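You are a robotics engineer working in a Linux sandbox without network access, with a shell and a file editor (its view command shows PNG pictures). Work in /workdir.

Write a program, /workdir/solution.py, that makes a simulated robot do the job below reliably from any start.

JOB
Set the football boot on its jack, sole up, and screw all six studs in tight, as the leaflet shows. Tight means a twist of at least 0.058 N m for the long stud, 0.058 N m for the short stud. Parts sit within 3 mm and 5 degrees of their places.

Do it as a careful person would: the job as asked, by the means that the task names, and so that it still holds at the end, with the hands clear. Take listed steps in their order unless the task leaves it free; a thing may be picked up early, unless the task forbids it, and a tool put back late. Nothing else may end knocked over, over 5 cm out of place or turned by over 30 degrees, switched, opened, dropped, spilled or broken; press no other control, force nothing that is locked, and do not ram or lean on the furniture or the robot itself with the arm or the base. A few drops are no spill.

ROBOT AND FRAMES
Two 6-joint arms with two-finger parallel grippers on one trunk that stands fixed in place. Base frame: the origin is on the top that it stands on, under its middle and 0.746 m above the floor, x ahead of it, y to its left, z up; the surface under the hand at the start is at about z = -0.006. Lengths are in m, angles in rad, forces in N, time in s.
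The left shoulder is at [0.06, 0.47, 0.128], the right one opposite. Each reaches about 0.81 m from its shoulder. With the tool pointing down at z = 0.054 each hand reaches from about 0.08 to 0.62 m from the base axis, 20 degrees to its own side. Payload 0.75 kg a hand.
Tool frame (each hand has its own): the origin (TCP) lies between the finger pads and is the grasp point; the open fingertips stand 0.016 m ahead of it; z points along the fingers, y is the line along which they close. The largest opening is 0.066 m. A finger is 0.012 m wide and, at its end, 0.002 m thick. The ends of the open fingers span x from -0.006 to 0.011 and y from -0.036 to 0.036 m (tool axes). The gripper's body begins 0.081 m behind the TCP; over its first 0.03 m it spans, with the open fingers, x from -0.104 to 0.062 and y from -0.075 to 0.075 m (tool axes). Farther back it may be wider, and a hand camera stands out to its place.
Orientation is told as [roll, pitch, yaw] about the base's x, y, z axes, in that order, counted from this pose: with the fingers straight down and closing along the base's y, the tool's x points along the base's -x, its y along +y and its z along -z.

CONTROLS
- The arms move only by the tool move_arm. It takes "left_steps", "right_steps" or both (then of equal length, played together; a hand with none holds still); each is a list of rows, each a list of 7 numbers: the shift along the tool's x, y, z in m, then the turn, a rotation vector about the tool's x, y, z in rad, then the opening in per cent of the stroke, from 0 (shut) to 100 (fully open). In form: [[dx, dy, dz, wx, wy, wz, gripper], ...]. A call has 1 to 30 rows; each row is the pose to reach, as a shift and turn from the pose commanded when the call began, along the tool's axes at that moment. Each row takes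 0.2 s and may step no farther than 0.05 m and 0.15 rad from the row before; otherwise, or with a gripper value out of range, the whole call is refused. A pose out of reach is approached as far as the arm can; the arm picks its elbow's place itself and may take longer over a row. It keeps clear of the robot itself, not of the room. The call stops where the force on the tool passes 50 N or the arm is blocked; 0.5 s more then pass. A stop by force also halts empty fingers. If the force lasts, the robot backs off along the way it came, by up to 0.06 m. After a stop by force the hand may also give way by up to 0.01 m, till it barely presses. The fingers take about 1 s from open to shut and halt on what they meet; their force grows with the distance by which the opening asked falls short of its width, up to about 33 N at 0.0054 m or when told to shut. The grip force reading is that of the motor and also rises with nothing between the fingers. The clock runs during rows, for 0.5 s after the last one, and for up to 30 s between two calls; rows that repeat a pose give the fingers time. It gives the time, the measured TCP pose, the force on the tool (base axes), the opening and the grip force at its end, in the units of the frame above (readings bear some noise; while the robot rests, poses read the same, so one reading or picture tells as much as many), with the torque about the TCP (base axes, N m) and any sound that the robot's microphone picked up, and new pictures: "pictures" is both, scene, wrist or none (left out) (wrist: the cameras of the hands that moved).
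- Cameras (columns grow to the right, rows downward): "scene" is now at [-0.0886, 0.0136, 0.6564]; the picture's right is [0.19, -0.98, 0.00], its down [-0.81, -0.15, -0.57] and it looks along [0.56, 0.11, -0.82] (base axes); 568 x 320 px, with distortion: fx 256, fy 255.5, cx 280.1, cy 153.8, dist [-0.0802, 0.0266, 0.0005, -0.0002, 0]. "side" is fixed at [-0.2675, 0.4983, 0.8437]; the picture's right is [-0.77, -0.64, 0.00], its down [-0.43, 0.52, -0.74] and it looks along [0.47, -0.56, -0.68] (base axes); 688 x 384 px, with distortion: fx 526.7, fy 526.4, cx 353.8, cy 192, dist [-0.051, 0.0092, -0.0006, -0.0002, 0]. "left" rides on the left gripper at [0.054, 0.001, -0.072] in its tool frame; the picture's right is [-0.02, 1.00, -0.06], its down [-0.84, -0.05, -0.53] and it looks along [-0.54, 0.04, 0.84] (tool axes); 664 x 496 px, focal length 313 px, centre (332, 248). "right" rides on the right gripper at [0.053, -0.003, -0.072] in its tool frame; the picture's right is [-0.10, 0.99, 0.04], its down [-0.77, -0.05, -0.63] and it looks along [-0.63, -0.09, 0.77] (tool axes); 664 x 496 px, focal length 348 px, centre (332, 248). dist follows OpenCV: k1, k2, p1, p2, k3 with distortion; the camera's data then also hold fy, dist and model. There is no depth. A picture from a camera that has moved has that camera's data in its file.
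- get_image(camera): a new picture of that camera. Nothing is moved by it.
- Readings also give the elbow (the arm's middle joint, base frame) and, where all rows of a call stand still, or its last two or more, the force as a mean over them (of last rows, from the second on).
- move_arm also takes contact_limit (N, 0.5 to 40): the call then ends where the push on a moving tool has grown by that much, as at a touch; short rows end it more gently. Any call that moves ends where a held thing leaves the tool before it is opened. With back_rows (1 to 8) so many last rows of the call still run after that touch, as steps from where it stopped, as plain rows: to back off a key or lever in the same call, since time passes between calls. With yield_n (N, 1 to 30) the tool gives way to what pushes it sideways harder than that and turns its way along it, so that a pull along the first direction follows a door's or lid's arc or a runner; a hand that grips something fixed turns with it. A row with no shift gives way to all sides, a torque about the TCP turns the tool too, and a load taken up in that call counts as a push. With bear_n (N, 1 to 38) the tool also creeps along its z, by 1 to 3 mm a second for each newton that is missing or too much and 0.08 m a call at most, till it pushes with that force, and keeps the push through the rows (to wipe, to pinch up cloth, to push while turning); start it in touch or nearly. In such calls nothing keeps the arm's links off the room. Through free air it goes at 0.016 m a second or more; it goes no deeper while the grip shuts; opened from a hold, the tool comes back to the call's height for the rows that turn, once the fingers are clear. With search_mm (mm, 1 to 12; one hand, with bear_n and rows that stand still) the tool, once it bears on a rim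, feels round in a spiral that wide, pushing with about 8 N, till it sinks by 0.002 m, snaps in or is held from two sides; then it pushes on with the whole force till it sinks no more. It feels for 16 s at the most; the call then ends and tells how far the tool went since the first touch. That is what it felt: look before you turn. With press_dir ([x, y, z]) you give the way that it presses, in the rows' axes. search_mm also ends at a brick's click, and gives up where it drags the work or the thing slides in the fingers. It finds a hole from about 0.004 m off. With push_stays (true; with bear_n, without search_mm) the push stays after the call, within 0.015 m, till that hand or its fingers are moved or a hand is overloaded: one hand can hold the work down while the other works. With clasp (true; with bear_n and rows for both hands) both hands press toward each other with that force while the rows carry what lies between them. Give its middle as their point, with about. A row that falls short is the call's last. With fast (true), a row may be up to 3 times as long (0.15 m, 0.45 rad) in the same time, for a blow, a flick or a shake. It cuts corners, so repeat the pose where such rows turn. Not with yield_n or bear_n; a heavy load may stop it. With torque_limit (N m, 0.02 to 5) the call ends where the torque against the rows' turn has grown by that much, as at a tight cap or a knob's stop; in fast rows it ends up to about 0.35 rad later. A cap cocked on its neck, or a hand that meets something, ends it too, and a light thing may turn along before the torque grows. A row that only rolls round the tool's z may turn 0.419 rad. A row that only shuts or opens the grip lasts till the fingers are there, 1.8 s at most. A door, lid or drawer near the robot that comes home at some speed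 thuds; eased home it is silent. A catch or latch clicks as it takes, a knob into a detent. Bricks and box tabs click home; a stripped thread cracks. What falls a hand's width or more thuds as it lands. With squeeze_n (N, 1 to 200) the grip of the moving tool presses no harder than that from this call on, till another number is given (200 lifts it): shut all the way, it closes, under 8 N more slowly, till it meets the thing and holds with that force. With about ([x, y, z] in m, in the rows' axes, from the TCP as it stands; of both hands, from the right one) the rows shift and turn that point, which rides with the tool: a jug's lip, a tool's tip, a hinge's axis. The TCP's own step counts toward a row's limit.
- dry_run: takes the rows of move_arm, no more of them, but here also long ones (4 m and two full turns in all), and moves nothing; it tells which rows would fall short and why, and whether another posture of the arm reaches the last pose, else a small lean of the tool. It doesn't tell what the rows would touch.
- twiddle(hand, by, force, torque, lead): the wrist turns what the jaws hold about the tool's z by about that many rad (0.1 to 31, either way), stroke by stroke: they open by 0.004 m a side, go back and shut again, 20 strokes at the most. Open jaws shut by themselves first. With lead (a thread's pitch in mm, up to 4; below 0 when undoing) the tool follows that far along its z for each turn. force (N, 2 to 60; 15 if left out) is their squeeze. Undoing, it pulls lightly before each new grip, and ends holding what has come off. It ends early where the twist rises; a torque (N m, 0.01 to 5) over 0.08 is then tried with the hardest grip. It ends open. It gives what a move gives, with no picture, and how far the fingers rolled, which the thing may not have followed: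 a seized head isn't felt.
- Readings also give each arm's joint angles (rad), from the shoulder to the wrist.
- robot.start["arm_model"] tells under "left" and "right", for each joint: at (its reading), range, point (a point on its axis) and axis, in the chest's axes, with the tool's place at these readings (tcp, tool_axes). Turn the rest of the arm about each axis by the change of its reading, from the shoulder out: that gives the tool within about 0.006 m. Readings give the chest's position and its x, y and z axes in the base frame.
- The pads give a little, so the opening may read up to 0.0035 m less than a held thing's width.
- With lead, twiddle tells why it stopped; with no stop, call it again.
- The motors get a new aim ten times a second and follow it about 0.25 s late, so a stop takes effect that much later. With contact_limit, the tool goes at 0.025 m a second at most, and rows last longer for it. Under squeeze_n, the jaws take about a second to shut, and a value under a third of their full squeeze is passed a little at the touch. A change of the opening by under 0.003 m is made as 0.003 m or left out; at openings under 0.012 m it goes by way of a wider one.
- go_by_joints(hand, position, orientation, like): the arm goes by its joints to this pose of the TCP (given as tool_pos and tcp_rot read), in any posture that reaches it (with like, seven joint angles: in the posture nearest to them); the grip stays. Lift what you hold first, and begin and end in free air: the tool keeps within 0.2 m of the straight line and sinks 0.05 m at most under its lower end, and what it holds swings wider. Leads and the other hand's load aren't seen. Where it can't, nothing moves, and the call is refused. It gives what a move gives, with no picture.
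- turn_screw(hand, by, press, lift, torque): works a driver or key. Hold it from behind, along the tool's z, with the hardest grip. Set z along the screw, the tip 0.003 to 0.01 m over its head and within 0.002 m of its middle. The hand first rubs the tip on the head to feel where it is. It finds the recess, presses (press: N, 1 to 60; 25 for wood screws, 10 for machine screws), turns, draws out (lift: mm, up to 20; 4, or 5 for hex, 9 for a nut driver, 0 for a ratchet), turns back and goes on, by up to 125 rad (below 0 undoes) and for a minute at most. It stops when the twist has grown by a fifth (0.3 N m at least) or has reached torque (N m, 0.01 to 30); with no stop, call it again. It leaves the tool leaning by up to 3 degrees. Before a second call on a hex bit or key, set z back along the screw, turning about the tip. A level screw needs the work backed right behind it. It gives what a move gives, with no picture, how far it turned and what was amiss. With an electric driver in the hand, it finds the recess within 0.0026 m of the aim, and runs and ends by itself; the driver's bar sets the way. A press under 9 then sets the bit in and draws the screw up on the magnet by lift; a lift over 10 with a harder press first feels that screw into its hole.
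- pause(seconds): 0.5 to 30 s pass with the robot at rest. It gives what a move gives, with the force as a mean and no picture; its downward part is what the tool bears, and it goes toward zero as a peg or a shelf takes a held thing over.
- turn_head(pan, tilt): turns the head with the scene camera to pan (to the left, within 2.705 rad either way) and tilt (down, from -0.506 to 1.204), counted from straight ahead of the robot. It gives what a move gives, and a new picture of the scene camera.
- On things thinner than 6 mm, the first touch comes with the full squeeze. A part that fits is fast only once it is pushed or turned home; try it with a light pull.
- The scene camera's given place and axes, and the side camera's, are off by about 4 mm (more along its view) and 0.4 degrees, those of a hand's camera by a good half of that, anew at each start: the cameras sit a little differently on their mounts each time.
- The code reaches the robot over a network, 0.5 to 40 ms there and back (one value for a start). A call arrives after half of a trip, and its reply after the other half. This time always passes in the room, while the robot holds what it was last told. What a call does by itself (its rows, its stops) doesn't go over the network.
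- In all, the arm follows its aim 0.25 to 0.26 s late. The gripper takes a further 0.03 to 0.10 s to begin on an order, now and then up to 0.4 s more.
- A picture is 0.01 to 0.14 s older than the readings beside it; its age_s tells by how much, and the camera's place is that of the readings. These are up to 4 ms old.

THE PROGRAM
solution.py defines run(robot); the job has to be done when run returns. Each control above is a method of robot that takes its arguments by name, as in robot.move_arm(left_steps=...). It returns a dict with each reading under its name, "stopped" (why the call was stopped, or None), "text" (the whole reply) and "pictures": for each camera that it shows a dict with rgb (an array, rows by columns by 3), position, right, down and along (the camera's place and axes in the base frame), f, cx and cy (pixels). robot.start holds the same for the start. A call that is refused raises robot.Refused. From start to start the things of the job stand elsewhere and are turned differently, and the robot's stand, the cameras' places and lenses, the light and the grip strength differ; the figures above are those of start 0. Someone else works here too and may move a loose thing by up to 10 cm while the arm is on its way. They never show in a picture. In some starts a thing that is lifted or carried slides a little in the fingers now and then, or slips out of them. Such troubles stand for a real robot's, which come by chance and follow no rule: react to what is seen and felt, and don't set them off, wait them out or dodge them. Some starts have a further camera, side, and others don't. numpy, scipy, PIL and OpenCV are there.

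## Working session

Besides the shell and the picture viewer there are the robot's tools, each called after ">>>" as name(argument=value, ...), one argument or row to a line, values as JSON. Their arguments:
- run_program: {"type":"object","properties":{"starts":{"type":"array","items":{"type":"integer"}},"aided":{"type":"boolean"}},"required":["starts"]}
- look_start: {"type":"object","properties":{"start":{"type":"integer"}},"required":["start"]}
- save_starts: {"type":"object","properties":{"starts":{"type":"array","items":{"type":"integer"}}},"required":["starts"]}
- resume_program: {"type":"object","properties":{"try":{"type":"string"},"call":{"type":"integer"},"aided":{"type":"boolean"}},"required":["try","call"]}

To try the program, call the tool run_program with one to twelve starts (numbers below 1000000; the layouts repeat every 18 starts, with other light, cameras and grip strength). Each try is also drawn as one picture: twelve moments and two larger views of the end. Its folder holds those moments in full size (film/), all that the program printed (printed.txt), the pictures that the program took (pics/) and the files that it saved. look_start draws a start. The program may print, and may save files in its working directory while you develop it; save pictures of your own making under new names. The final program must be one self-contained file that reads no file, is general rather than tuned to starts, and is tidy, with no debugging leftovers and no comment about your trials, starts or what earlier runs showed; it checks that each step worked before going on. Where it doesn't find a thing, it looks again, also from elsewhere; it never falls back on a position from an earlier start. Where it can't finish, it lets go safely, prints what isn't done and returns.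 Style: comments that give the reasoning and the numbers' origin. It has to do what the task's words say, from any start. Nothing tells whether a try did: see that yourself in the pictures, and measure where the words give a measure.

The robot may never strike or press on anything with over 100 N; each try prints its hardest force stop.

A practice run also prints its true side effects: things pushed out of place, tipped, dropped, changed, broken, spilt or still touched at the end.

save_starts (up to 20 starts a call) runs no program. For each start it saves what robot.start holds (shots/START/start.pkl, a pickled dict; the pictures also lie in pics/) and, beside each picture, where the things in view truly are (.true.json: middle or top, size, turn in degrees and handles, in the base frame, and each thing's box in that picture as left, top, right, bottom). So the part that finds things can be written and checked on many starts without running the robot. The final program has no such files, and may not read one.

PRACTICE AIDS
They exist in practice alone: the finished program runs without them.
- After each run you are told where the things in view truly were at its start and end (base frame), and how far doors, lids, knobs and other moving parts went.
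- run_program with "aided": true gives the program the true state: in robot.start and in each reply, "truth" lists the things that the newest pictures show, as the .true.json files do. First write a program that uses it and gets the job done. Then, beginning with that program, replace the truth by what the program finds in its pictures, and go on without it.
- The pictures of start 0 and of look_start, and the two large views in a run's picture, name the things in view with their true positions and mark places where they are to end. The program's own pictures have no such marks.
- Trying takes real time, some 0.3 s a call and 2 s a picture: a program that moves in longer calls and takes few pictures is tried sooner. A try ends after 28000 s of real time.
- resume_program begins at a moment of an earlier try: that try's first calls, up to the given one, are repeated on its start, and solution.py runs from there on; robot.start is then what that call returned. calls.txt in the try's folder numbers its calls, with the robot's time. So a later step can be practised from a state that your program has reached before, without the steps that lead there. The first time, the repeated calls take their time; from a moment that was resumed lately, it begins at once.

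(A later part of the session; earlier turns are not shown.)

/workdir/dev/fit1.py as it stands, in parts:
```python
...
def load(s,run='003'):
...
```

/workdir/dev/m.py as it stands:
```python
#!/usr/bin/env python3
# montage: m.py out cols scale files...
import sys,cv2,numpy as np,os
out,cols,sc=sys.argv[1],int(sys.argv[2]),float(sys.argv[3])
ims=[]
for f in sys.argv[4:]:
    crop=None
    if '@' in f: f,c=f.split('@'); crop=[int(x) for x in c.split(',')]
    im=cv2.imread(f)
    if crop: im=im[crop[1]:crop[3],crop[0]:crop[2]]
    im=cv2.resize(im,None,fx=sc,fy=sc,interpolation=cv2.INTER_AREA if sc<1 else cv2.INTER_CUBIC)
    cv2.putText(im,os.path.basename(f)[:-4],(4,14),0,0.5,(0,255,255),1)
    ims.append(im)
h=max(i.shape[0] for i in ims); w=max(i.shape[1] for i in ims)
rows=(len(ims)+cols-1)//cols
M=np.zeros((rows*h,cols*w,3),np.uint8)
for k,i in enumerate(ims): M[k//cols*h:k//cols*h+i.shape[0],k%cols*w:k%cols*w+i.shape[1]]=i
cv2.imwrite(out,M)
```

>>> run_program(
  starts=[350,351,352,353,354,355,356,357,358,359,360,361],
)

```text
start 350: the program ran to its end; ended at 1503 s after 908 calls; force stops 0; side effects: none; picture: runs/105_start350/film.png
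truly, at the start (base frame, m): football boot middle [0.276, 0.222, 0.037], turned -154.0 degrees; long stud middle [0.194, -0.173, 0.005], turned 167.0 degrees; long stud middle [0.287, -0.052, 0.015], turned -51.0 degrees; short stud middle [0.308, -0.163, 0.005], turned 40.0 degrees; short stud middle [0.368, -0.079, 0.005], turned 149.0 degrees; short stud middle [0.229, 0.08, 0.005], turned 148.0 degrees; short stud middle [0.291, -0.323, 0.005], turned 81.0 degrees; leaflet middle [0.532, -0.184, 0.131], turned -98.0 degrees
truly, at the end (base frame, m): football boot middle [0.29, -0.025, 0.066], turned -98.0 degrees; long stud middle [0.286, 0.037, 0.111], turned 145.0 degrees; long stud middle [0.319, 0.033, 0.111], turned -118.0 degrees; short stud middle [0.309, -0.043, 0.109], turned 123.0 degrees; short stud middle [0.27, -0.038, 0.108], turned 121.0 degrees; short stud middle [0.261, -0.08, 0.108], turned 121.0 degrees; short stud middle [0.3, -0.086, 0.108], turned -97.0 degrees; leaflet middle [0.532, -0.184, 0.131], turned -98.0 degrees
Done: the boot sits on its jack and all six studs are tight.

start 351: the program ran to its end; ended at 1589 s after 983 calls; force stops 0; side effects: none; picture: runs/105_start351/film.png
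truly, at the start (base frame, m): football boot middle [0.226, 0.215, 0.039], turned -118.0 degrees; long stud middle [0.277, -0.036, 0.016], turned 35.0 degrees; long stud middle [0.282, -0.301, 0.006], turned 55.0 degrees; short stud middle [0.344, -0.071, 0.016], turned 7.0 degrees; short stud middle [0.315, -0.12, 0.006], turned -107.0 degrees; short stud middle [0.247, 0.047, 0.016], turned 64.0 degrees; short stud middle [0.234, -0.223, 0.006], turned 134.0 degrees; leaflet middle [0.524, 0.059, 0.132], turned -60.0 degrees
truly, at the end (base frame, m): football boot middle [0.273, -0.023, 0.069], turned -77.0 degrees; long stud middle [0.28, 0.044, 0.115], turned -14.0 degrees; long stud middle [0.247, 0.036, 0.115], turned -20.0 degrees; short stud middle [0.265, -0.086, 0.112], turned 57.0 degrees; short stud middle [0.259, -0.042, 0.112], turned -69.0 degrees; short stud middle [0.298, -0.033, 0.113], turned -158.0 degrees; short stud middle [0.305, -0.077, 0.112], turned 141.0 degrees
Done: the boot sits on its jack and all six studs are tight.

start 352: the program ran to its end; ended at 1321 s after 872 calls; force stops 0; side effects: none; picture: runs/105_start352/film.png
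truly, at the start (base frame, m): football boot middle [0.219, 0.255, 0.033], turned -104.0 degrees; long stud middle [0.378, -0.231, 0.001], turned 82.0 degrees; long stud middle [0.285, -0.225, 0.001], turned 105.0 degrees; short stud middle [0.405, 0.096, 0.001], turned -136.0 degrees; short stud middle [0.398, -0.055, 0.001], turned -13.0 degrees; short stud middle [0.281, 0.055, 0.01], turned -9.0 degrees; short stud middle [0.207, -0.093, 0.001], turned -161.0 degrees; leaflet middle [0.581, 0.027, 0.126], turned -90.0 degrees
truly, at the end (base frame, m): football boot middle [0.282, 0.037, 0.064], turned -91.0 degrees; long stud middle [0.271, 0.101, 0.11], turned 114.0 degrees; long stud middle [0.305, 0.1, 0.11], turned -127.0 degrees; short stud middle [0.259, -0.023, 0.108], turned 166.0 degrees; short stud middle [0.264, 0.021, 0.108], turned -175.0 degrees; short stud middle [0.305, 0.02, 0.108], turned 21.0 degrees; short stud middle [0.3, -0.024, 0.108], turned -91.0 degrees
Done: the boot sits on its jack and all six studs are tight.

start 353: the program ran to its end; ended at 1319 s after 833 calls; force stops 0; side effects: none; picture: runs/105_start353/film.png
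truly, at the start (base frame, m): football boot middle [0.359, 0.169, 0.03], turned 176.0 degrees; long stud middle [0.336, -0.126, -0.001], turned 157.0 degrees; long stud middle [0.253, -0.013, 0.008], turned 175.0 degrees; short stud middle [0.357, -0.234, -0.001], turned 121.0 degrees; short stud middle [0.155, 0.024, -0.001], turned 52.0 degrees; short stud middle [0.247, -0.091, 0.008], turned -151.0 degrees; short stud middle [0.106, -0.209, -0.001], turned -177.0 degrees; leaflet middle [0.522, -0.101, 0.124], turned -100.0 degrees
truly, at the end (base frame, m): football boot middle [0.254, -0.022, 0.06], turned -99.0 degrees; long stud middle [0.284, 0.036, 0.105], turned -34.0 degrees; long stud middle [0.251, 0.041, 0.105], turned -46.0 degrees; short stud middle [0.263, -0.082, 0.102], turned 74.0 degrees; short stud middle [0.273, -0.04, 0.102], turned 169.0 degrees; short stud middle [0.224, -0.076, 0.102], turned 41.0 degrees; short stud middle [0.234, -0.034, 0.102], turned -45.0 degrees
Done: the boot sits on its jack and all six studs are tight.

start 354: the program ran to its end; ended at 1320 s after 855 calls; force stops 0; side effects: none; picture: runs/105_start354/film.png
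truly, at the start (base frame, m): football boot middle [0.208, 0.14, 0.034], turned -138.0 degrees; long stud middle [0.213, -0.08, 0.002], turned 7.0 degrees; long stud middle [0.369, -0.038, 0.002], turned 11.0 degrees; short stud middle [0.281, -0.045, 0.011], turned -5.0 degrees; short stud middle [0.27, 0.007, 0.011], turned -153.0 degrees; short stud middle [0.38, -0.176, 0.002], turned -93.0 degrees; short stud middle [0.188, -0.14, 0.002], turned -96.0 degrees; leaflet middle [0.529, 0.082, 0.127], turned -71.0 degrees
truly, at the end (base frame, m): football boot middle [0.264, -0.014, 0.064], turned -83.0 degrees; long stud middle [0.276, 0.051, 0.11], turned 129.0 degrees; long stud middle [0.243, 0.047, 0.109], turned 160.0 degrees; short stud middle [0.25, -0.076, 0.107], turned 110.0 degrees; short stud middle [0.287, -0.027, 0.107], turned -6.0 degrees; short stud middle [0.29, -0.071, 0.107], turned -108.0 degrees; short stud middle [0.248, -0.032, 0.107], turned 169.0 degrees
Done: the boot sits on its jack and all six studs are tight.

start 355: the program ran to its end; ended at 1389 s after 889 calls; force stops 0; side effects: none; picture: runs/105_start355/film.png
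truly, at the start (base frame, m): football boot middle [0.363, 0.158, 0.034], turned -167.0 degrees; long stud middle [0.28, 0.068, 0.002], turned -93.0 degrees; long stud middle [0.175, 0.052, 0.002], turned -126.0 degrees; short stud middle [0.333, -0.101, 0.002], turned 142.0 degrees; short stud middle [0.117, -0.195, 0.002], turned -161.0 degrees; short stud middle [0.396, -0.045, 0.002], turned -58.0 degrees; short stud middle [0.388, 0.037, 0.002], turned -30.0 degrees; leaflet middle [0.537, -0.117, 0.128], turned -99.0 degrees
truly, at the end (base frame, m): football boot middle [0.254, -0.033, 0.065], turned -106.0 degrees; long stud middle [0.26, 0.031, 0.11], turned 50.0 degrees; long stud middle [0.292, 0.022, 0.11], turned -1.0 degrees; short stud middle [0.218, -0.084, 0.108], turned -144.0 degrees; short stud middle [0.256, -0.095, 0.108], turned -68.0 degrees; short stud middle [0.272, -0.054, 0.108], turned 94.0 degrees; short stud middle [0.233, -0.043, 0.108], turned 122.0 degrees
Done: the boot sits on its jack and all six studs are tight.

start 356: the program ran to its end; ended at 1553 s after 943 calls; force stops 0; side effects: none; picture: runs/105_start356/film.png
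truly, at the start (base frame, m): football boot middle [0.236, 0.244, 0.035], turned 175.0 degrees; long stud middle [0.315, -0.022, 0.003], turned 5.0 degrees; long stud middle [0.193, -0.117, 0.003], turned 5.0 degrees; short stud middle [0.254, -0.109, 0.003], turned -33.0 degrees; short stud middle [0.373, -0.169, 0.003], turned -127.0 degrees; short stud middle [0.178, -0.013, 0.003], turned -151.0 degrees; short stud middle [0.282, 0.114, 0.003], turned -125.0 degrees; leaflet middle [0.524, -0.055, 0.128], turned -95.0 degrees
truly, at the end (base frame, m): football boot middle [0.239, -0.001, 0.066], turned -97.0 degrees; long stud middle [0.234, 0.065, 0.113], turned 45.0 degrees; long stud middle [0.268, 0.06, 0.113], turned -114.0 degrees; short stud middle [0.25, -0.063, 0.11], turned -103.0 degrees; short stud middle [0.218, -0.014, 0.11], turned 147.0 degrees; short stud middle [0.209, -0.058, 0.11], turned -107.0 degrees; short stud middle [0.259, -0.019, 0.11], turned -161.0 degrees
Done: the boot sits on its jack and all six studs are tight.

start 357: the program ran to its end; ended at 1399 s after 839 calls; force stops 0; side effects: none; picture: runs/105_start357/film.png
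truly, at the start (base frame, m): football boot middle [0.155, 0.234, 0.038], turned -175.0 degrees; long stud middle [0.184, -0.168, 0.006], turned -51.0 degrees; long stud middle [0.414, -0.069, 0.006], turned 37.0 degrees; short stud middle [0.228, -0.29, 0.006], turned 100.0 degrees; short stud middle [0.269, 0.0, 0.016], turned -180.0 degrees; short stud middle [0.336, 0.09, 0.006], turned -157.0 degrees; short stud middle [0.221, -0.112, 0.006], turned 48.0 degrees; leaflet middle [0.532, 0.055, 0.131], turned -84.0 degrees
truly, at the end (base frame, m): football boot middle [0.247, 0.024, 0.069], turned -83.0 degrees; long stud middle [0.227, 0.086, 0.115], turned 47.0 degrees; long stud middle [0.26, 0.09, 0.115], turned 91.0 degrees; short stud middle [0.231, 0.006, 0.113], turned 37.0 degrees; short stud middle [0.233, -0.038, 0.113], turned 53.0 degrees; short stud middle [0.272, 0.011, 0.113], turned -44.0 degrees; short stud middle [0.274, -0.033, 0.113], turned -178.0 degrees
Done: the boot sits on its jack and all six studs are tight.

start 358: the program ran to its end; ended at 1282 s after 807 calls; force stops 0; side effects: none; picture: runs/105_start358/film.png
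truly, at the start (base frame, m): football boot middle [0.265, 0.266, 0.036], turned -132.0 degrees; long stud middle [0.223, 0.044, 0.005], turned -34.0 degrees; long stud middle [0.171, -0.087, 0.005], turned 53.0 degrees; short stud middle [0.434, -0.138, 0.005], turned -119.0 degrees; short stud middle [0.276, 0.085, 0.014], turned 164.0 degrees; short stud middle [0.421, 0.127, 0.005], turned -69.0 degrees; short stud middle [0.33, -0.224, 0.005], turned 38.0 degrees; leaflet middle [0.605, 0.098, 0.13], turned -87.0 degrees
truly, at the end (base frame, m): football boot middle [0.291, 0.079, 0.066], turned -87.0 degrees; long stud middle [0.275, 0.141, 0.111], turned 163.0 degrees; long stud middle [0.308, 0.142, 0.111], turned -31.0 degrees; short stud middle [0.312, 0.021, 0.108], turned -154.0 degrees; short stud middle [0.313, 0.065, 0.109], turned -36.0 degrees; short stud middle [0.274, 0.063, 0.108], turned 128.0 degrees; short stud middle [0.272, 0.02, 0.108], turned 42.0 degrees
Done: the boot sits on its jack and all six studs are tight.

start 359: the program ran to its end; ended at 1410 s after 873 calls; force stops 0; side effects: none; picture: runs/105_start359/film.png
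truly, at the start (base frame, m): football boot middle [0.173, 0.209, 0.033], turned -134.0 degrees; long stud middle [0.094, -0.102, 0.001], turned 89.0 degrees; long stud middle [0.127, -0.245, 0.001], turned -179.0 degrees; short stud middle [0.372, 0.034, 0.001], turned 112.0 degrees; short stud middle [0.091, -0.159, 0.001], turned -101.0 degrees; short stud middle [0.163, 0.009, 0.001], turned 109.0 degrees; short stud middle [0.161, -0.268, 0.001], turned -127.0 degrees
truly, at the end (base frame, m): football boot middle [0.242, 0.016, 0.064], turned -100.0 degrees; long stud middle [0.274, 0.075, 0.11], turned -26.0 degrees; long stud middle [0.24, 0.081, 0.11], turned -30.0 degrees; short stud middle [0.251, -0.047, 0.107], turned -39.0 degrees; short stud middle [0.211, -0.04, 0.107], turned -3.0 degrees; short stud middle [0.262, -0.004, 0.108], turned -173.0 degrees; short stud middle [0.222, 0.003, 0.108], turned 150.0 degrees
Done: the boot sits on its jack and all six studs are tight.

start 360: the program ran to its end; ended at 1410 s after 879 calls; force stops 0; side effects: none; picture: runs/105_start360/film.png
truly, at the start (base frame, m): football boot middle [0.278, 0.179, 0.034], turned -162.0 degrees; long stud middle [0.246, -0.271, 0.002], turned -180.0 degrees; long stud middle [0.353, -0.266, 0.002], turned 103.0 degrees; short stud middle [0.303, 0.022, 0.011], turned 146.0 degrees; short stud middle [0.208, -0.091, 0.002], turned 4.0 degrees; short stud middle [0.258, -0.305, 0.002], turned -148.0 degrees; short stud middle [0.328, -0.31, 0.002], turned -128.0 degrees; leaflet middle [0.494, -0.037, 0.127], turned -77.0 degrees
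truly, at the end (base frame, m): football boot middle [0.263, -0.015, 0.065], turned -78.0 degrees; long stud middle [0.237, 0.045, 0.112], turned -88.0 degrees; long stud middle [0.27, 0.052, 0.112], turned -61.0 degrees; short stud middle [0.289, -0.026, 0.109], turned -162.0 degrees; short stud middle [0.254, -0.079, 0.109], turned 42.0 degrees; short stud middle [0.249, -0.034, 0.109], turned -90.0 degrees; short stud middle [0.295, -0.07, 0.109], turned 88.0 degrees
Done: the boot sits on its jack and all six studs are tight.

start 361: the program ran to its end; ended at 1280 s after 788 calls; force stops 0; side effects: none; picture: runs/105_start361/film.png
truly, at the start (base frame, m): football boot middle [0.365, 0.205, 0.028], turned 166.0 degrees; long stud middle [0.23, -0.144, -0.003], turned 159.0 degrees; long stud middle [0.444, 0.109, -0.003], turned 175.0 degrees; short stud middle [0.306, 0.017, 0.007], turned 74.0 degrees; short stud middle [0.21, -0.217, -0.003], turned 19.0 degrees; short stud middle [0.223, -0.004, -0.003], turned -59.0 degrees; short stud middle [0.475, 0.043, -0.003], turned 160.0 degrees; leaflet middle [0.605, 0.039, 0.123], turned -91.0 degrees
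truly, at the end (base frame, m): football boot middle [0.327, 0.041, 0.058], turned -91.0 degrees; long stud middle [0.317, 0.102, 0.102], turned -178.0 degrees; long stud middle [0.349, 0.101, 0.102], turned 60.0 degrees; short stud middle [0.348, 0.026, 0.099], turned 40.0 degrees; short stud middle [0.344, -0.017, 0.099], turned -41.0 degrees; short stud middle [0.305, -0.016, 0.099], turned 168.0 degrees; short stud middle [0.31, 0.027, 0.099], turned -159.0 degrees
Done: the boot sits on its jack and all six studs are tight.
```

```bash
cd /workdir && cmp solution.py dev/clean_105.py && echo "solution.py is the clean file"; ls runs | tail -3; rm -f dev/v.png; F=""; for s in $(seq 350 361); do F="$F $(ls runs/105_start$s/pics/*.png | sort -V | tail -1)"; done; python3 dev/m.py dev/v.png 4 0.5 $F
```

```text
solution.py is the clean file
105_start359
105_start360
105_start361
```

View /workdir/dev/v.png

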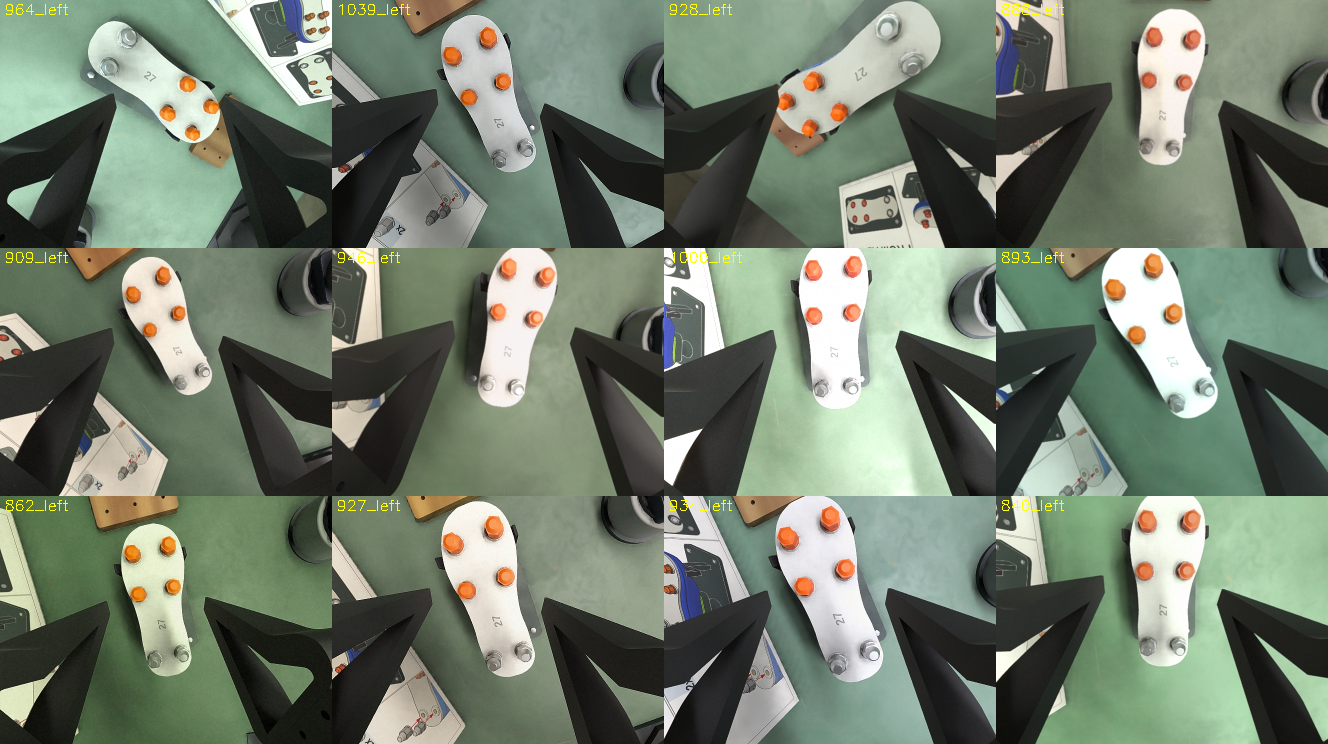

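>>> run_program(
  starts=[362,363,364,365,366,367,368,369,370,371,372,373],
)

```text
start 362: the program ran to its end; ended at 1301 s after 814 calls; force stops 0; side effects: none; picture: runs/106_start362/film.png
truly, at the start (base frame, m): football boot middle [0.244, 0.239, 0.035], turned 150.0 degrees; long stud middle [0.143, 0.042, 0.003], turned 59.0 degrees; long stud middle [0.261, -0.28, 0.003], turned 76.0 degrees; short stud middle [0.107, -0.066, 0.003], turned -162.0 degrees; short stud middle [0.322, -0.028, 0.003], turned 168.0 degrees; short stud middle [0.294, -0.166, 0.003], turned 3.0 degrees; short stud middle [0.144, -0.25, 0.003], turned 143.0 degrees; leaflet middle [0.486, -0.096, 0.128], turned -107.0 degrees
truly, at the end (base frame, m): football boot middle [0.246, 0.004, 0.065], turned -105.0 degrees; long stud middle [0.25, 0.067, 0.11], turned -127.0 degrees; long stud middle [0.282, 0.059, 0.11], turned -42.0 degrees; short stud middle [0.21, -0.048, 0.107], turned 30.0 degrees; short stud middle [0.263, -0.017, 0.108], turned 89.0 degrees; short stud middle [0.225, -0.007, 0.108], turned -121.0 degrees; short stud middle [0.249, -0.058, 0.107], turned -3.0 degrees
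Done: the boot sits on its jack and all six studs are tight.

start 363: the program ran to its end; ended at 1390 s after 880 calls; force stops 0; side effects: none; picture: runs/106_start363/film.png
truly, at the start (base frame, m): football boot middle [0.241, 0.068, 0.035], turned -172.0 degrees; long stud middle [0.208, -0.017, 0.004], turned 18.0 degrees; long stud middle [0.294, -0.23, 0.004], turned 125.0 degrees; short stud middle [0.348, -0.079, 0.004], turned -94.0 degrees; short stud middle [0.35, -0.211, 0.004], turned -153.0 degrees; short stud middle [0.343, -0.126, 0.004], turned -113.0 degrees; short stud middle [0.125, -0.242, 0.004], turned 139.0 degrees; leaflet middle [0.551, -0.174, 0.129], turned -99.0 degrees
truly, at the end (base frame, m): football boot middle [0.262, -0.094, 0.065], turned -106.0 degrees; long stud middle [0.299, -0.04, 0.11], turned 57.0 degrees; long stud middle [0.267, -0.031, 0.11], turned -87.0 degrees; short stud middle [0.241, -0.104, 0.107], turned -101.0 degrees; short stud middle [0.226, -0.145, 0.107], turned -99.0 degrees; short stud middle [0.279, -0.115, 0.108], turned 158.0 degrees; short stud middle [0.264, -0.156, 0.107], turned 56.0 degrees; leaflet middle [0.551, -0.174, 0.129], turned -99.0 degrees
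Done: the boot sits on its jack and all six studs are tight.

start 364: the program ran to its end; ended at 1234 s after 799 calls; force stops 0; side effects: none; picture: runs/106_start364/film.png
truly, at the start (base frame, m): football boot middle [0.157, 0.244, 0.038], turned -111.0 degrees; long stud middle [0.299, 0.054, 0.004], turned 123.0 degrees; long stud middle [0.34, -0.04, 0.004], turned -82.0 degrees; short stud middle [0.153, 0.032, 0.004], turned 70.0 degrees; short stud middle [0.384, -0.156, 0.004], turned -48.0 degrees; short stud middle [0.298, 0.141, 0.004], turned -5.0 degrees; short stud middle [0.253, -0.081, 0.004], turned -77.0 degrees; leaflet middle [0.503, 0.044, 0.129], turned -76.0 degrees
truly, at the end (base frame, m): football boot middle [0.227, 0.027, 0.069], turned -83.0 degrees; long stud middle [0.241, 0.095, 0.117], turned 142.0 degrees; long stud middle [0.206, 0.091, 0.117], turned -101.0 degrees; short stud middle [0.252, 0.014, 0.114], turned 38.0 degrees; short stud middle [0.254, -0.032, 0.114], turned 36.0 degrees; short stud middle [0.211, 0.009, 0.114], turned -114.0 degrees; short stud middle [0.213, -0.037, 0.114], turned 63.0 degrees
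Done: the boot sits on its jack and all six studs are tight.

start 365: the program ran to its end; ended at 1322 s after 821 calls; force stops 0; side effects: none; picture: runs/106_start365/film.png
truly, at the start (base frame, m): football boot middle [0.266, 0.287, 0.04], turned -173.0 degrees; long stud middle [0.381, 0.026, 0.007], turned 169.0 degrees; long stud middle [0.19, 0.123, 0.017], turned 70.0 degrees; short stud middle [0.126, -0.032, 0.007], turned 146.0 degrees; short stud middle [0.265, 0.103, 0.017], turned 157.0 degrees; short stud middle [0.16, -0.157, 0.007], turned -97.0 degrees; short stud middle [0.208, 0.093, 0.017], turned -9.0 degrees
truly, at the end (base frame, m): football boot middle [0.221, 0.074, 0.072], turned -83.0 degrees; long stud middle [0.235, 0.141, 0.119], turned 89.0 degrees; long stud middle [0.2, 0.137, 0.119], turned -70.0 degrees; short stud middle [0.248, 0.015, 0.117], turned 51.0 degrees; short stud middle [0.205, 0.056, 0.117], turned -163.0 degrees; short stud middle [0.207, 0.01, 0.117], turned -36.0 degrees; short stud middle [0.246, 0.061, 0.117], turned 137.0 degrees
Done: the boot sits on its jack and all six studs are tight.

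start 366: the program ran to its end; ended at 1373 s after 858 calls; force stops 0; side effects: none; picture: runs/106_start366/film.png
truly, at the start (base frame, m): football boot middle [0.233, 0.288, 0.029], turned -157.0 degrees; long stud middle [0.306, -0.076, -0.002], turned -85.0 degrees; long stud middle [0.189, 0.12, -0.002], turned 96.0 degrees; short stud middle [0.417, -0.075, -0.002], turned 46.0 degrees; short stud middle [0.151, -0.025, -0.002], turned 93.0 degrees; short stud middle [0.312, 0.138, -0.001], turned -172.0 degrees; short stud middle [0.291, 0.024, 0.007], turned 60.0 degrees; leaflet middle [0.576, -0.009, 0.124], turned -94.0 degrees
truly, at the end (base frame, m): football boot middle [0.274, 0.044, 0.058], turned -97.0 degrees; long stud middle [0.269, 0.106, 0.102], turned -45.0 degrees; long stud middle [0.301, 0.102, 0.102], turned 153.0 degrees; short stud middle [0.247, -0.01, 0.1], turned 76.0 degrees; short stud middle [0.285, -0.015, 0.1], turned 98.0 degrees; short stud middle [0.293, 0.027, 0.1], turned 103.0 degrees; short stud middle [0.255, 0.032, 0.1], turned -79.0 degrees
Done: the boot sits on its jack and all six studs are tight.

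start 367: the program ran to its end; ended at 1463 s after 928 calls; force stops 0; side effects: none; picture: runs/106_start367/film.png
truly, at the start (base frame, m): football boot middle [0.287, 0.248, 0.032], turned -110.0 degrees; long stud middle [0.265, -0.012, 0.001], turned -67.0 degrees; long stud middle [0.237, 0.04, 0.001], turned 105.0 degrees; short stud middle [0.224, -0.047, 0.001], turned -122.0 degrees; short stud middle [0.47, -0.179, 0.001], turned 62.0 degrees; short stud middle [0.286, 0.102, 0.01], turned 49.0 degrees; short stud middle [0.483, -0.114, 0.001], turned -61.0 degrees; leaflet middle [0.612, 0.174, 0.126], turned -80.0 degrees
truly, at the end (base frame, m): football boot middle [0.318, 0.059, 0.061], turned -84.0 degrees; long stud middle [0.299, 0.118, 0.105], turned -53.0 degrees; long stud middle [0.331, 0.121, 0.105], turned -142.0 degrees; short stud middle [0.302, 0.042, 0.103], turned -39.0 degrees; short stud middle [0.304, -0.001, 0.102], turned 80.0 degrees; short stud middle [0.341, 0.046, 0.103], turned 169.0 degrees; short stud middle [0.342, 0.004, 0.102], turned 67.0 degrees
Done: the boot sits on its jack and all six studs are tight.

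start 368: the program ran to its end; ended at 1377 s after 839 calls; force stops 0; side effects: none; picture: runs/106_start368/film.png
truly, at the start (base frame, m): football boot middle [0.276, 0.222, 0.037], turned -154.0 degrees; long stud middle [0.194, -0.173, 0.005], turned 167.0 degrees; long stud middle [0.287, -0.052, 0.015], turned -51.0 degrees; short stud middle [0.308, -0.163, 0.005], turned 40.0 degrees; short stud middle [0.368, -0.079, 0.005], turned 149.0 degrees; short stud middle [0.229, 0.08, 0.005], turned 148.0 degrees; short stud middle [0.291, -0.323, 0.005], turned 81.0 degrees; leaflet middle [0.532, -0.184, 0.131], turned -98.0 degrees
truly, at the end (base frame, m): football boot middle [0.29, -0.025, 0.066], turned -98.0 degrees; long stud middle [0.287, 0.037, 0.111], turned 126.0 degrees; long stud middle [0.319, 0.033, 0.111], turned -4.0 degrees; short stud middle [0.27, -0.038, 0.109], turned 121.0 degrees; short stud middle [0.261, -0.08, 0.108], turned 121.0 degrees; short stud middle [0.309, -0.043, 0.109], turned 9.0 degrees; short stud middle [0.3, -0.086, 0.108], turned -93.0 degrees; leaflet middle [0.532, -0.184, 0.131], turned -98.0 degrees
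Done: the boot sits on its jack and all six studs are tight.

start 369: the program ran to its end; ended at 1446 s after 902 calls; force stops 0; side effects: none; picture: runs/106_start369/film.png
truly, at the start (base frame, m): football boot middle [0.226, 0.215, 0.039], turned -118.0 degrees; long stud middle [0.277, -0.036, 0.016], turned 35.0 degrees; long stud middle [0.282, -0.301, 0.006], turned 55.0 degrees; short stud middle [0.344, -0.071, 0.016], turned 7.0 degrees; short stud middle [0.315, -0.12, 0.006], turned -107.0 degrees; short stud middle [0.247, 0.047, 0.016], turned 64.0 degrees; short stud middle [0.234, -0.223, 0.006], turned 134.0 degrees; leaflet middle [0.524, 0.059, 0.132], turned -60.0 degrees
truly, at the end (base frame, m): football boot middle [0.274, -0.023, 0.069], turned -78.0 degrees; long stud middle [0.248, 0.037, 0.115], turned -145.0 degrees; long stud middle [0.281, 0.044, 0.115], turned 76.0 degrees; short stud middle [0.265, -0.086, 0.112], turned 126.0 degrees; short stud middle [0.259, -0.042, 0.113], turned -33.0 degrees; short stud middle [0.299, -0.033, 0.112], turned -116.0 degrees; short stud middle [0.305, -0.077, 0.112], turned 103.0 degrees
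Done: the boot sits on its jack and all six studs are tight.

start 370: the program ran to its end; ended at 1272 s after 791 calls; force stops 0; side effects: none; picture: runs/106_start370/film.png
truly, at the start (base frame, m): football boot middle [0.219, 0.255, 0.033], turned -104.0 degrees; long stud middle [0.378, -0.231, 0.001], turned 82.0 degrees; long stud middle [0.285, -0.225, 0.001], turned 105.0 degrees; short stud middle [0.405, 0.096, 0.001], turned -136.0 degrees; short stud middle [0.398, -0.055, 0.001], turned -13.0 degrees; short stud middle [0.281, 0.055, 0.01], turned -9.0 degrees; short stud middle [0.207, -0.093, 0.001], turned -161.0 degrees; leaflet middle [0.581, 0.027, 0.126], turned -90.0 degrees
truly, at the end (base frame, m): football boot middle [0.282, 0.037, 0.064], turned -91.0 degrees; long stud middle [0.27, 0.101, 0.11], turned 123.0 degrees; long stud middle [0.304, 0.1, 0.11], turned -149.0 degrees; short stud middle [0.305, 0.021, 0.108], turned -9.0 degrees; short stud middle [0.3, -0.024, 0.108], turned -116.0 degrees; short stud middle [0.264, 0.021, 0.108], turned 97.0 degrees; short stud middle [0.26, -0.023, 0.108], turned 88.0 degrees
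Done: the boot sits on its jack and all six studs are tight.

start 371: the program ran to its end; ended at 1336 s after 834 calls; force stops 0; side effects: none; picture: runs/106_start371/film.png
truly, at the start (base frame, m): football boot middle [0.359, 0.169, 0.03], turned 176.0 degrees; long stud middle [0.336, -0.126, -0.001], turned 157.0 degrees; long stud middle [0.253, -0.013, 0.008], turned 175.0 degrees; short stud middle [0.357, -0.234, -0.001], turned 121.0 degrees; short stud middle [0.155, 0.024, -0.001], turned 52.0 degrees; short stud middle [0.247, -0.091, 0.008], turned -151.0 degrees; short stud middle [0.106, -0.209, -0.001], turned -177.0 degrees; leaflet middle [0.522, -0.101, 0.124], turned -100.0 degrees
truly, at the end (base frame, m): football boot middle [0.254, -0.022, 0.06], turned -99.0 degrees; long stud middle [0.284, 0.036, 0.105], turned 102.0 degrees; long stud middle [0.252, 0.041, 0.105], turned 157.0 degrees; short stud middle [0.224, -0.076, 0.102], turned 84.0 degrees; short stud middle [0.273, -0.04, 0.102], turned 167.0 degrees; short stud middle [0.234, -0.034, 0.102], turned -78.0 degrees; short stud middle [0.263, -0.082, 0.102], turned 98.0 degrees
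Done: the boot sits on its jack and all six studs are tight.

start 372: the program ran to its end; ended at 1420 s after 900 calls; force stops 0; side effects: none; picture: runs/106_start372/film.png
truly, at the start (base frame, m): football boot middle [0.208, 0.14, 0.034], turned -138.0 degrees; long stud middle [0.213, -0.08, 0.002], turned 7.0 degrees; long stud middle [0.369, -0.038, 0.002], turned 11.0 degrees; short stud middle [0.281, -0.045, 0.011], turned -5.0 degrees; short stud middle [0.27, 0.007, 0.011], turned -91.0 degrees; short stud middle [0.38, -0.176, 0.002], turned -93.0 degrees; short stud middle [0.188, -0.14, 0.002], turned -96.0 degrees; leaflet middle [0.529, 0.082, 0.127], turned -71.0 degrees
truly, at the end (base frame, m): football boot middle [0.263, -0.014, 0.064], turned -83.0 degrees; long stud middle [0.276, 0.051, 0.11], turned 90.0 degrees; long stud middle [0.243, 0.047, 0.109], turned 113.0 degrees; short stud middle [0.287, -0.027, 0.107], turned -8.0 degrees; short stud middle [0.25, -0.076, 0.107], turned 113.0 degrees; short stud middle [0.29, -0.071, 0.107], turned -108.0 degrees; short stud middle [0.248, -0.032, 0.107], turned 157.0 degrees
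Done: the boot sits on its jack and all six studs are tight.

start 373: the program ran to its end; ended at 1513 s after 954 calls; force stops 1, the hardest at 50 N; side effects: none; picture: runs/106_start373/film.png
truly, at the start (base frame, m): football boot middle [0.363, 0.158, 0.034], turned -167.0 degrees; long stud middle [0.28, 0.068, 0.002], turned -93.0 degrees; long stud middle [0.175, 0.052, 0.002], turned -126.0 degrees; short stud middle [0.333, -0.101, 0.002], turned 142.0 degrees; short stud middle [0.117, -0.195, 0.002], turned -161.0 degrees; short stud middle [0.396, -0.045, 0.002], turned -58.0 degrees; short stud middle [0.388, 0.037, 0.002], turned -30.0 degrees; leaflet middle [0.537, -0.117, 0.128], turned -99.0 degrees
truly, at the end (base frame, m): football boot middle [0.255, -0.033, 0.065], turned -106.0 degrees; long stud middle [0.26, 0.031, 0.11], turned -177.0 degrees; long stud middle [0.292, 0.022, 0.11], turned -91.0 degrees; short stud middle [0.218, -0.084, 0.108], turned -63.0 degrees; short stud middle [0.256, -0.095, 0.107], turned -32.0 degrees; short stud middle [0.272, -0.054, 0.108], turned 25.0 degrees; short stud middle [0.233, -0.043, 0.108], turned 95.0 degrees
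Done: the boot sits on its jack and all six studs are tight.
```

```bash
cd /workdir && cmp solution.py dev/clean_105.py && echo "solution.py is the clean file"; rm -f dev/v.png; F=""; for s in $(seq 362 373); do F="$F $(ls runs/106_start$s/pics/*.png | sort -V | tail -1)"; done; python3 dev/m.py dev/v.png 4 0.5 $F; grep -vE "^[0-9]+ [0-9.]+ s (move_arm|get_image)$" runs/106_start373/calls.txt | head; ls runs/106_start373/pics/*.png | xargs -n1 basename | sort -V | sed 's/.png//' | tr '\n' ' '
```

```text
solution.py is the clean file
3 7.6 s turn_head
77 212.3 s turn_head
000_left 000_right 000_scene 000_side 004_scene 006_right 009_right 011_right 014_right 018_right 024_right 030_left 034_left 037_left 043_left 046_left 048_left 053_right 056_right 058_right 061_right 065_left 067_left 072_right 089_right 094_right 097_right 099_scene 101_left 103_left 105_left 108_left 111_right 113_right 116_right 118_right 120_right 125_left 138_left 144_right 159_right 163_left 165_left 174_right 177_right 186_right 190_right 192_right 197_right 202_right 205_right 215_right 222_right 227_right 230_right 240_right 247_right 249_right 369_right 371_right 378_left 386_left 392_left 402_right 404_right 497_right 499_right 502_right 509_right 520_right 527_right 529_right 616_right 618_right 621_left 640_left 644_left 652_left 663_left 674_left 676_left 780_left 782_left 786_left 792_right 798_right 811_left 813_left 880_left 882_left 884_left 887_left 898_left 904_left 913_left 915_left 1006_left 1008_left 1010_left 
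```

View /workdir/dev/v.png

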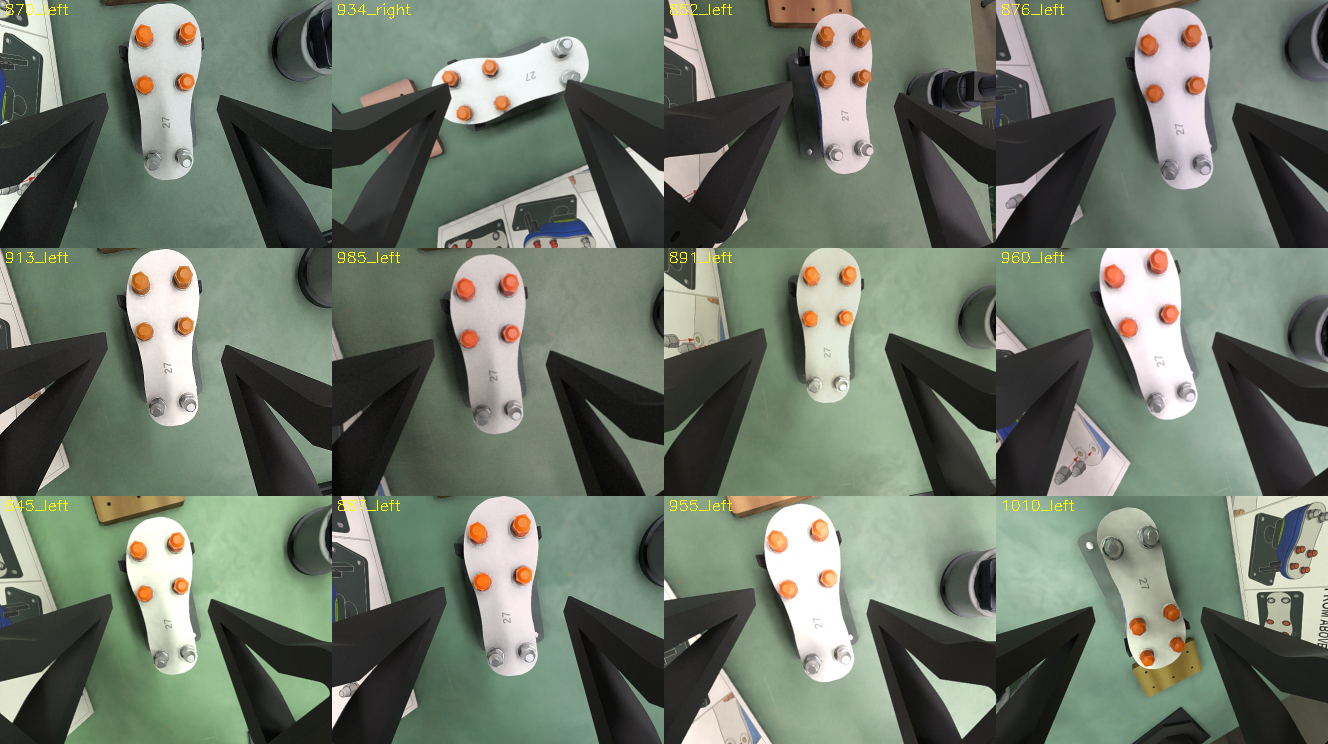

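```bash
cd /workdir && rm -f dev/v.png; P=runs/106_start373/pics; python3 dev/m.py dev/v.png 5 0.4 $(for n in 072_right 089_right 094_right 097_right 125_left 138_left 144_right 159_right 174_right 177_right 186_right 190_right 192_right 197_right 202_right 621_left 640_left 644_left 652_left 663_left; do echo $P/$n.png; done); cat dev/calls.py | head -20; for n in 072_right 089_right 094_right 186_right 190_right 192_right 197_right 621_left 640_left 644_left; do echo -n "$n "; python3 -c "
import json;d=json.load(open('$P/$n.json'));print({k:v for k,v in d.items() if 'time' in k or k=='position'})"; done; grep -n get_image runs/106_start373/calls.txt | awk '{print $1}' | cut -d: -f1 | tr '\n' ' '
```

```text
import sys
L=[l.split() for l in open('/workdir/runs/%s/calls.txt'%sys.argv[1])]
t=0; line=[]; k=0
for n,tt,_,name in [l[:4] for l in L]:
    d=float(tt)-t; t=float(tt)
    if name=='get_image':
        if int(sys.argv[2])<=int(n)<=int(sys.argv[3]): print(' '.join(line if len(line)<22 else line[:5]+['..%d..'%len(line)]+line[-9:]),'P',n)
        line=[]
    else: line.append('%.1f'%d)
072_right {'position': [0.3761, 0.001, 0.1026]}
089_right {'position': [0.3897, -0.088, 0.1515]}
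094_right {'position': [0.3151, -0.0814, 0.1186]}
186_right {'position': [0.3986, -0.0656, 0.1422]}
190_right {'position': [0.2433, -0.0926, 0.2054]}
192_right {'position': [0.2443, -0.0942, 0.1834]}
197_right {'position': [0.2473, -0.0839, 0.1632]}
621_left {'position': [0.348, 0.0584, 0.1021]}
640_left {'position': [0.3701, -0.0121, 0.1294]}
644_left {'position': [0.394, 0.1264, 0.0695]}
5 7 9 11 14 18 22 25 27 31 33 35 39 41 43 45 48 50 54 68 72 75 79 81 83 85 88 90 92 94 96 100 112 117 131 134 136 144 147 155 158 160 165 169 172 181 188 193 196 205 212 214 329 331 337 345 351 360 362 452 454 457 464 474 481 483 568 570 573 591 595 603 613 624 626 728 730 734 739 745 758 760 825 827 829 832 843 849 858 860 949 951 953 
```

View /workdir/dev/v.png

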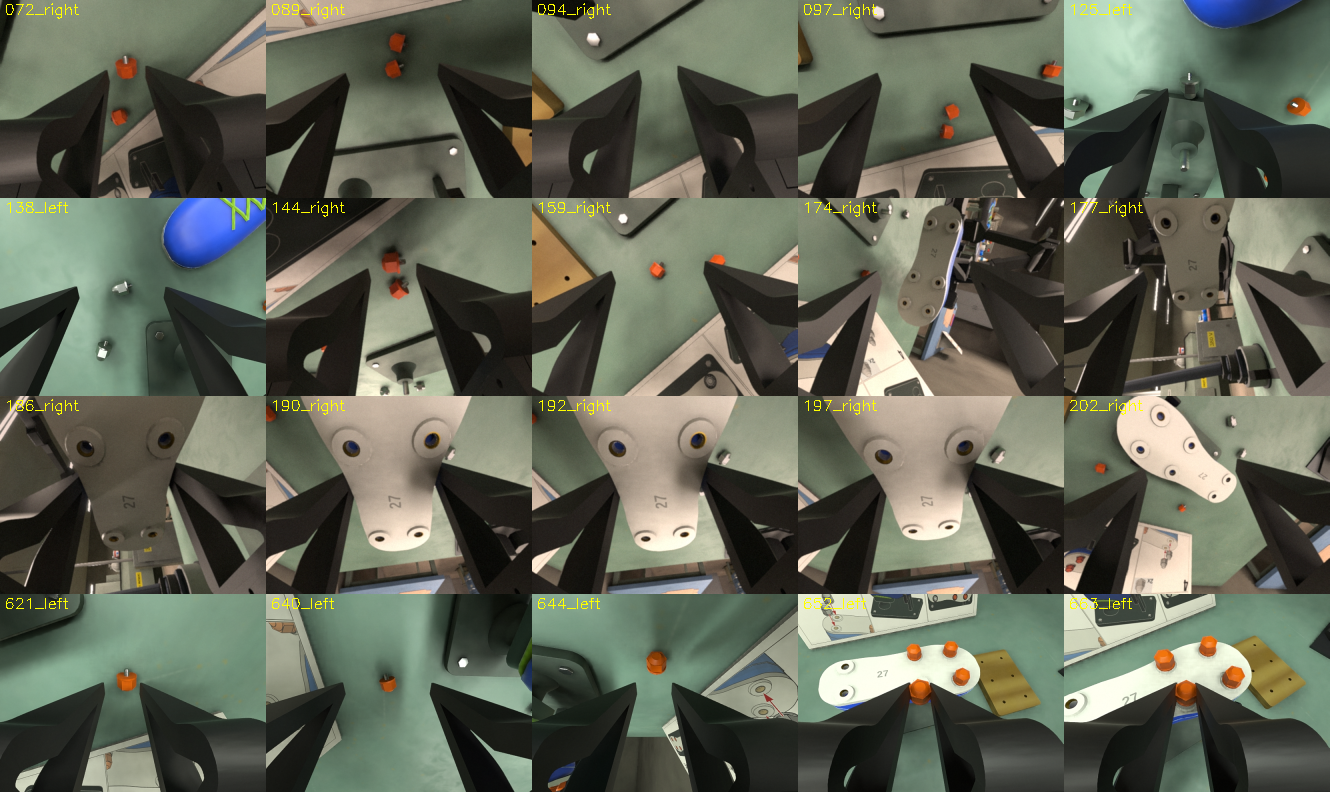

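```bash
cd /workdir && python3 dev/calls.py 106_start373 50 960 | awk 'NF>5' | cut -c1-150; cat > solution.py <<'EOF'
def run(robot):
    print([l for l in robot.start['text'].split('\n') if not l.startswith(('chest','head')) and 'elbow' not in l and 'allow' not in l and 'angles' not in l])
EOF
```

```text
2.4 0.9 1.0 1.7 6.9 2.1 1.7 1.0 0.9 1.1 2.2 4.7 0.9 P 68
2.4 0.9 1.0 1.7 5.7 1.7 0.9 1.0 2.1 3.6 0.9 P 112
6.6 1.0 6.3 1.0 P 117
2.4 0.9 1.0 1.7 6.7 1.4 1.7 0.9 1.0 0.9 2.2 3.5 0.9 P 131
1.8 1.7 1.0 2.1 8.5 2.0 3.9 P 144
1.1 1.7 1.5 0.9 1.5 4.6 0.9 P 155
3.8 1.0 0.9 6.1 P 165
2.8 0.9 1.0 0.9 1.0 1.7 5.4 1.0 P 181
1.9 1.6 0.9 0.9 2.0 2.1 P 188
2.7 1.3 1.5 1.6 P 193
1.9 1.3 0.9 1.0 0.9 1.0 1.9 2.1 P 205
2.8 0.9 0.9 1.8 5.4 0.9 P 212
1.7 1.0 0.9 1.9 1.0 ..114.. 0.8 0.7 0.7 0.8 0.7 1.0 1.7 5.8 0.9 P 329
7.7 1.4 0.9 5.4 0.9 P 337
2.3 0.9 1.0 0.9 1.8 6.6 3.9 P 345
1.8 1.6 0.9 2.2 2.1 P 351
2.4 1.3 0.9 1.0 1.7 4.6 4.2 0.9 P 360
1.7 0.9 0.9 1.0 1.7 ..89.. 0.7 0.7 0.8 0.7 0.8 1.4 1.7 4.0 0.9 P 452
2.6 0.9 1.0 1.7 6.6 2.8 P 464
1.9 1.5 0.9 1.0 0.9 0.9 1.0 2.1 2.2 P 474
2.5 0.9 1.0 1.7 4.8 0.9 P 481
2.1 0.9 1.0 1.7 0.9 ..84.. 0.7 0.8 0.7 0.7 0.8 0.9 1.7 4.2 1.0 P 568
2.2 1.0 0.9 1.0 0.9 0.9 1.0 1.7 6.7 1.7 1.8 0.9 0.9 1.0 2.1 1.7 0.9 P 591
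2.4 1.0 0.9 0.9 1.8 6.6 1.3 P 603
1.7 1.6 0.9 1.0 0.9 0.9 1.0 1.9 2.1 P 613
2.1 1.3 1.6 1.5 0.9 1.0 1.7 6.6 1.0 0.9 P 624
1.7 1.7 1.0 0.9 3.1 ..101.. 0.8 0.7 0.8 0.7 0.7 1.0 1.7 3.6 0.9 P 728
5.0 0.9 6.2 0.9 P 739
2.5 1.0 0.9 1.7 6.2 P 745
1.7 1.6 0.9 0.9 1.0 0.9 1.5 1.5 1.8 5.8 5.4 0.9 P 758
1.1 0.9 1.0 0.9 1.8 ..64.. 0.7 0.7 0.8 0.7 0.8 0.9 1.7 3.4 0.9 P 825
2.4 0.9 0.9 1.0 0.9 1.0 0.9 1.7 6.6 4.6 P 843
1.8 1.5 1.0 2.1 2.2 P 849
2.1 1.3 1.6 0.9 0.9 1.8 6.2 0.9 P 858
1.4 0.9 0.9 1.8 0.9 ..88.. 0.7 0.7 0.8 0.7 0.7 1.0 1.7 5.2 0.9 P 949
```

>>> resume_program(
  try="106_start373",
  call=213,
)

```text
start 373: the program ran to its end; ended at 487 s after 0 calls; force stops 0; side effects: none; picture: runs/107_start373/film.png
truly, at the start (base frame, m): football boot middle [0.363, 0.158, 0.034], turned -167.0 degrees; long stud middle [0.28, 0.068, 0.002], turned -93.0 degrees; long stud middle [0.175, 0.052, 0.002], turned -126.0 degrees; short stud middle [0.333, -0.101, 0.002], turned 142.0 degrees; short stud middle [0.117, -0.195, 0.002], turned -161.0 degrees; short stud middle [0.396, -0.045, 0.002], turned -58.0 degrees; short stud middle [0.388, 0.037, 0.002], turned -30.0 degrees; leaflet middle [0.537, -0.117, 0.128], turned -99.0 degrees
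truly, at the end (base frame, m): football boot middle [0.255, -0.034, 0.065], turned -104.0 degrees; long stud middle [0.217, 0.114, 0.002], turned 180.0 degrees; long stud middle [0.175, 0.052, 0.002], turned -126.0 degrees; short stud middle [0.34, -0.137, 0.002], turned 180.0 degrees; short stud middle [0.259, -0.096, 0.114], turned -16.0 degrees; short stud middle [0.391, -0.089, 0.002], turned 90.0 degrees; short stud middle [0.388, 0.037, 0.002], turned -30.0 degrees; leaflet middle [0.537, -0.117, 0.128], turned -99.0 degrees
['time_s: 487.4', 'left_tool_pos: [0.3026, 0.4713, 0.2626]', 'left_tcp_rot: [0.021, 0.005, -0.023]', 'left_wrist_force: [-5.8, 1.8, -3.9]', 'left_wrist_torque: [-0.06, 0.1, -0.11]', 'left_width: 0.066', 'left_grip_force: 0.1', 'right_tool_pos: [0.2666, -0.0969, 0.149]', 'right_tcp_rot: [0.032, 0.009, -2.864]', 'right_wrist_force: [2.4, 4.3, 1.9]', 'right_wrist_torque: [-0.04, 0.09, -0.1]', 'right_width: 0.066', 'right_grip_force: 0.1']
```

```bash
cd /workdir && cp solution.py dev/e75.py && cp dev/clean_105.py solution.py
```

```text
(no output)
```

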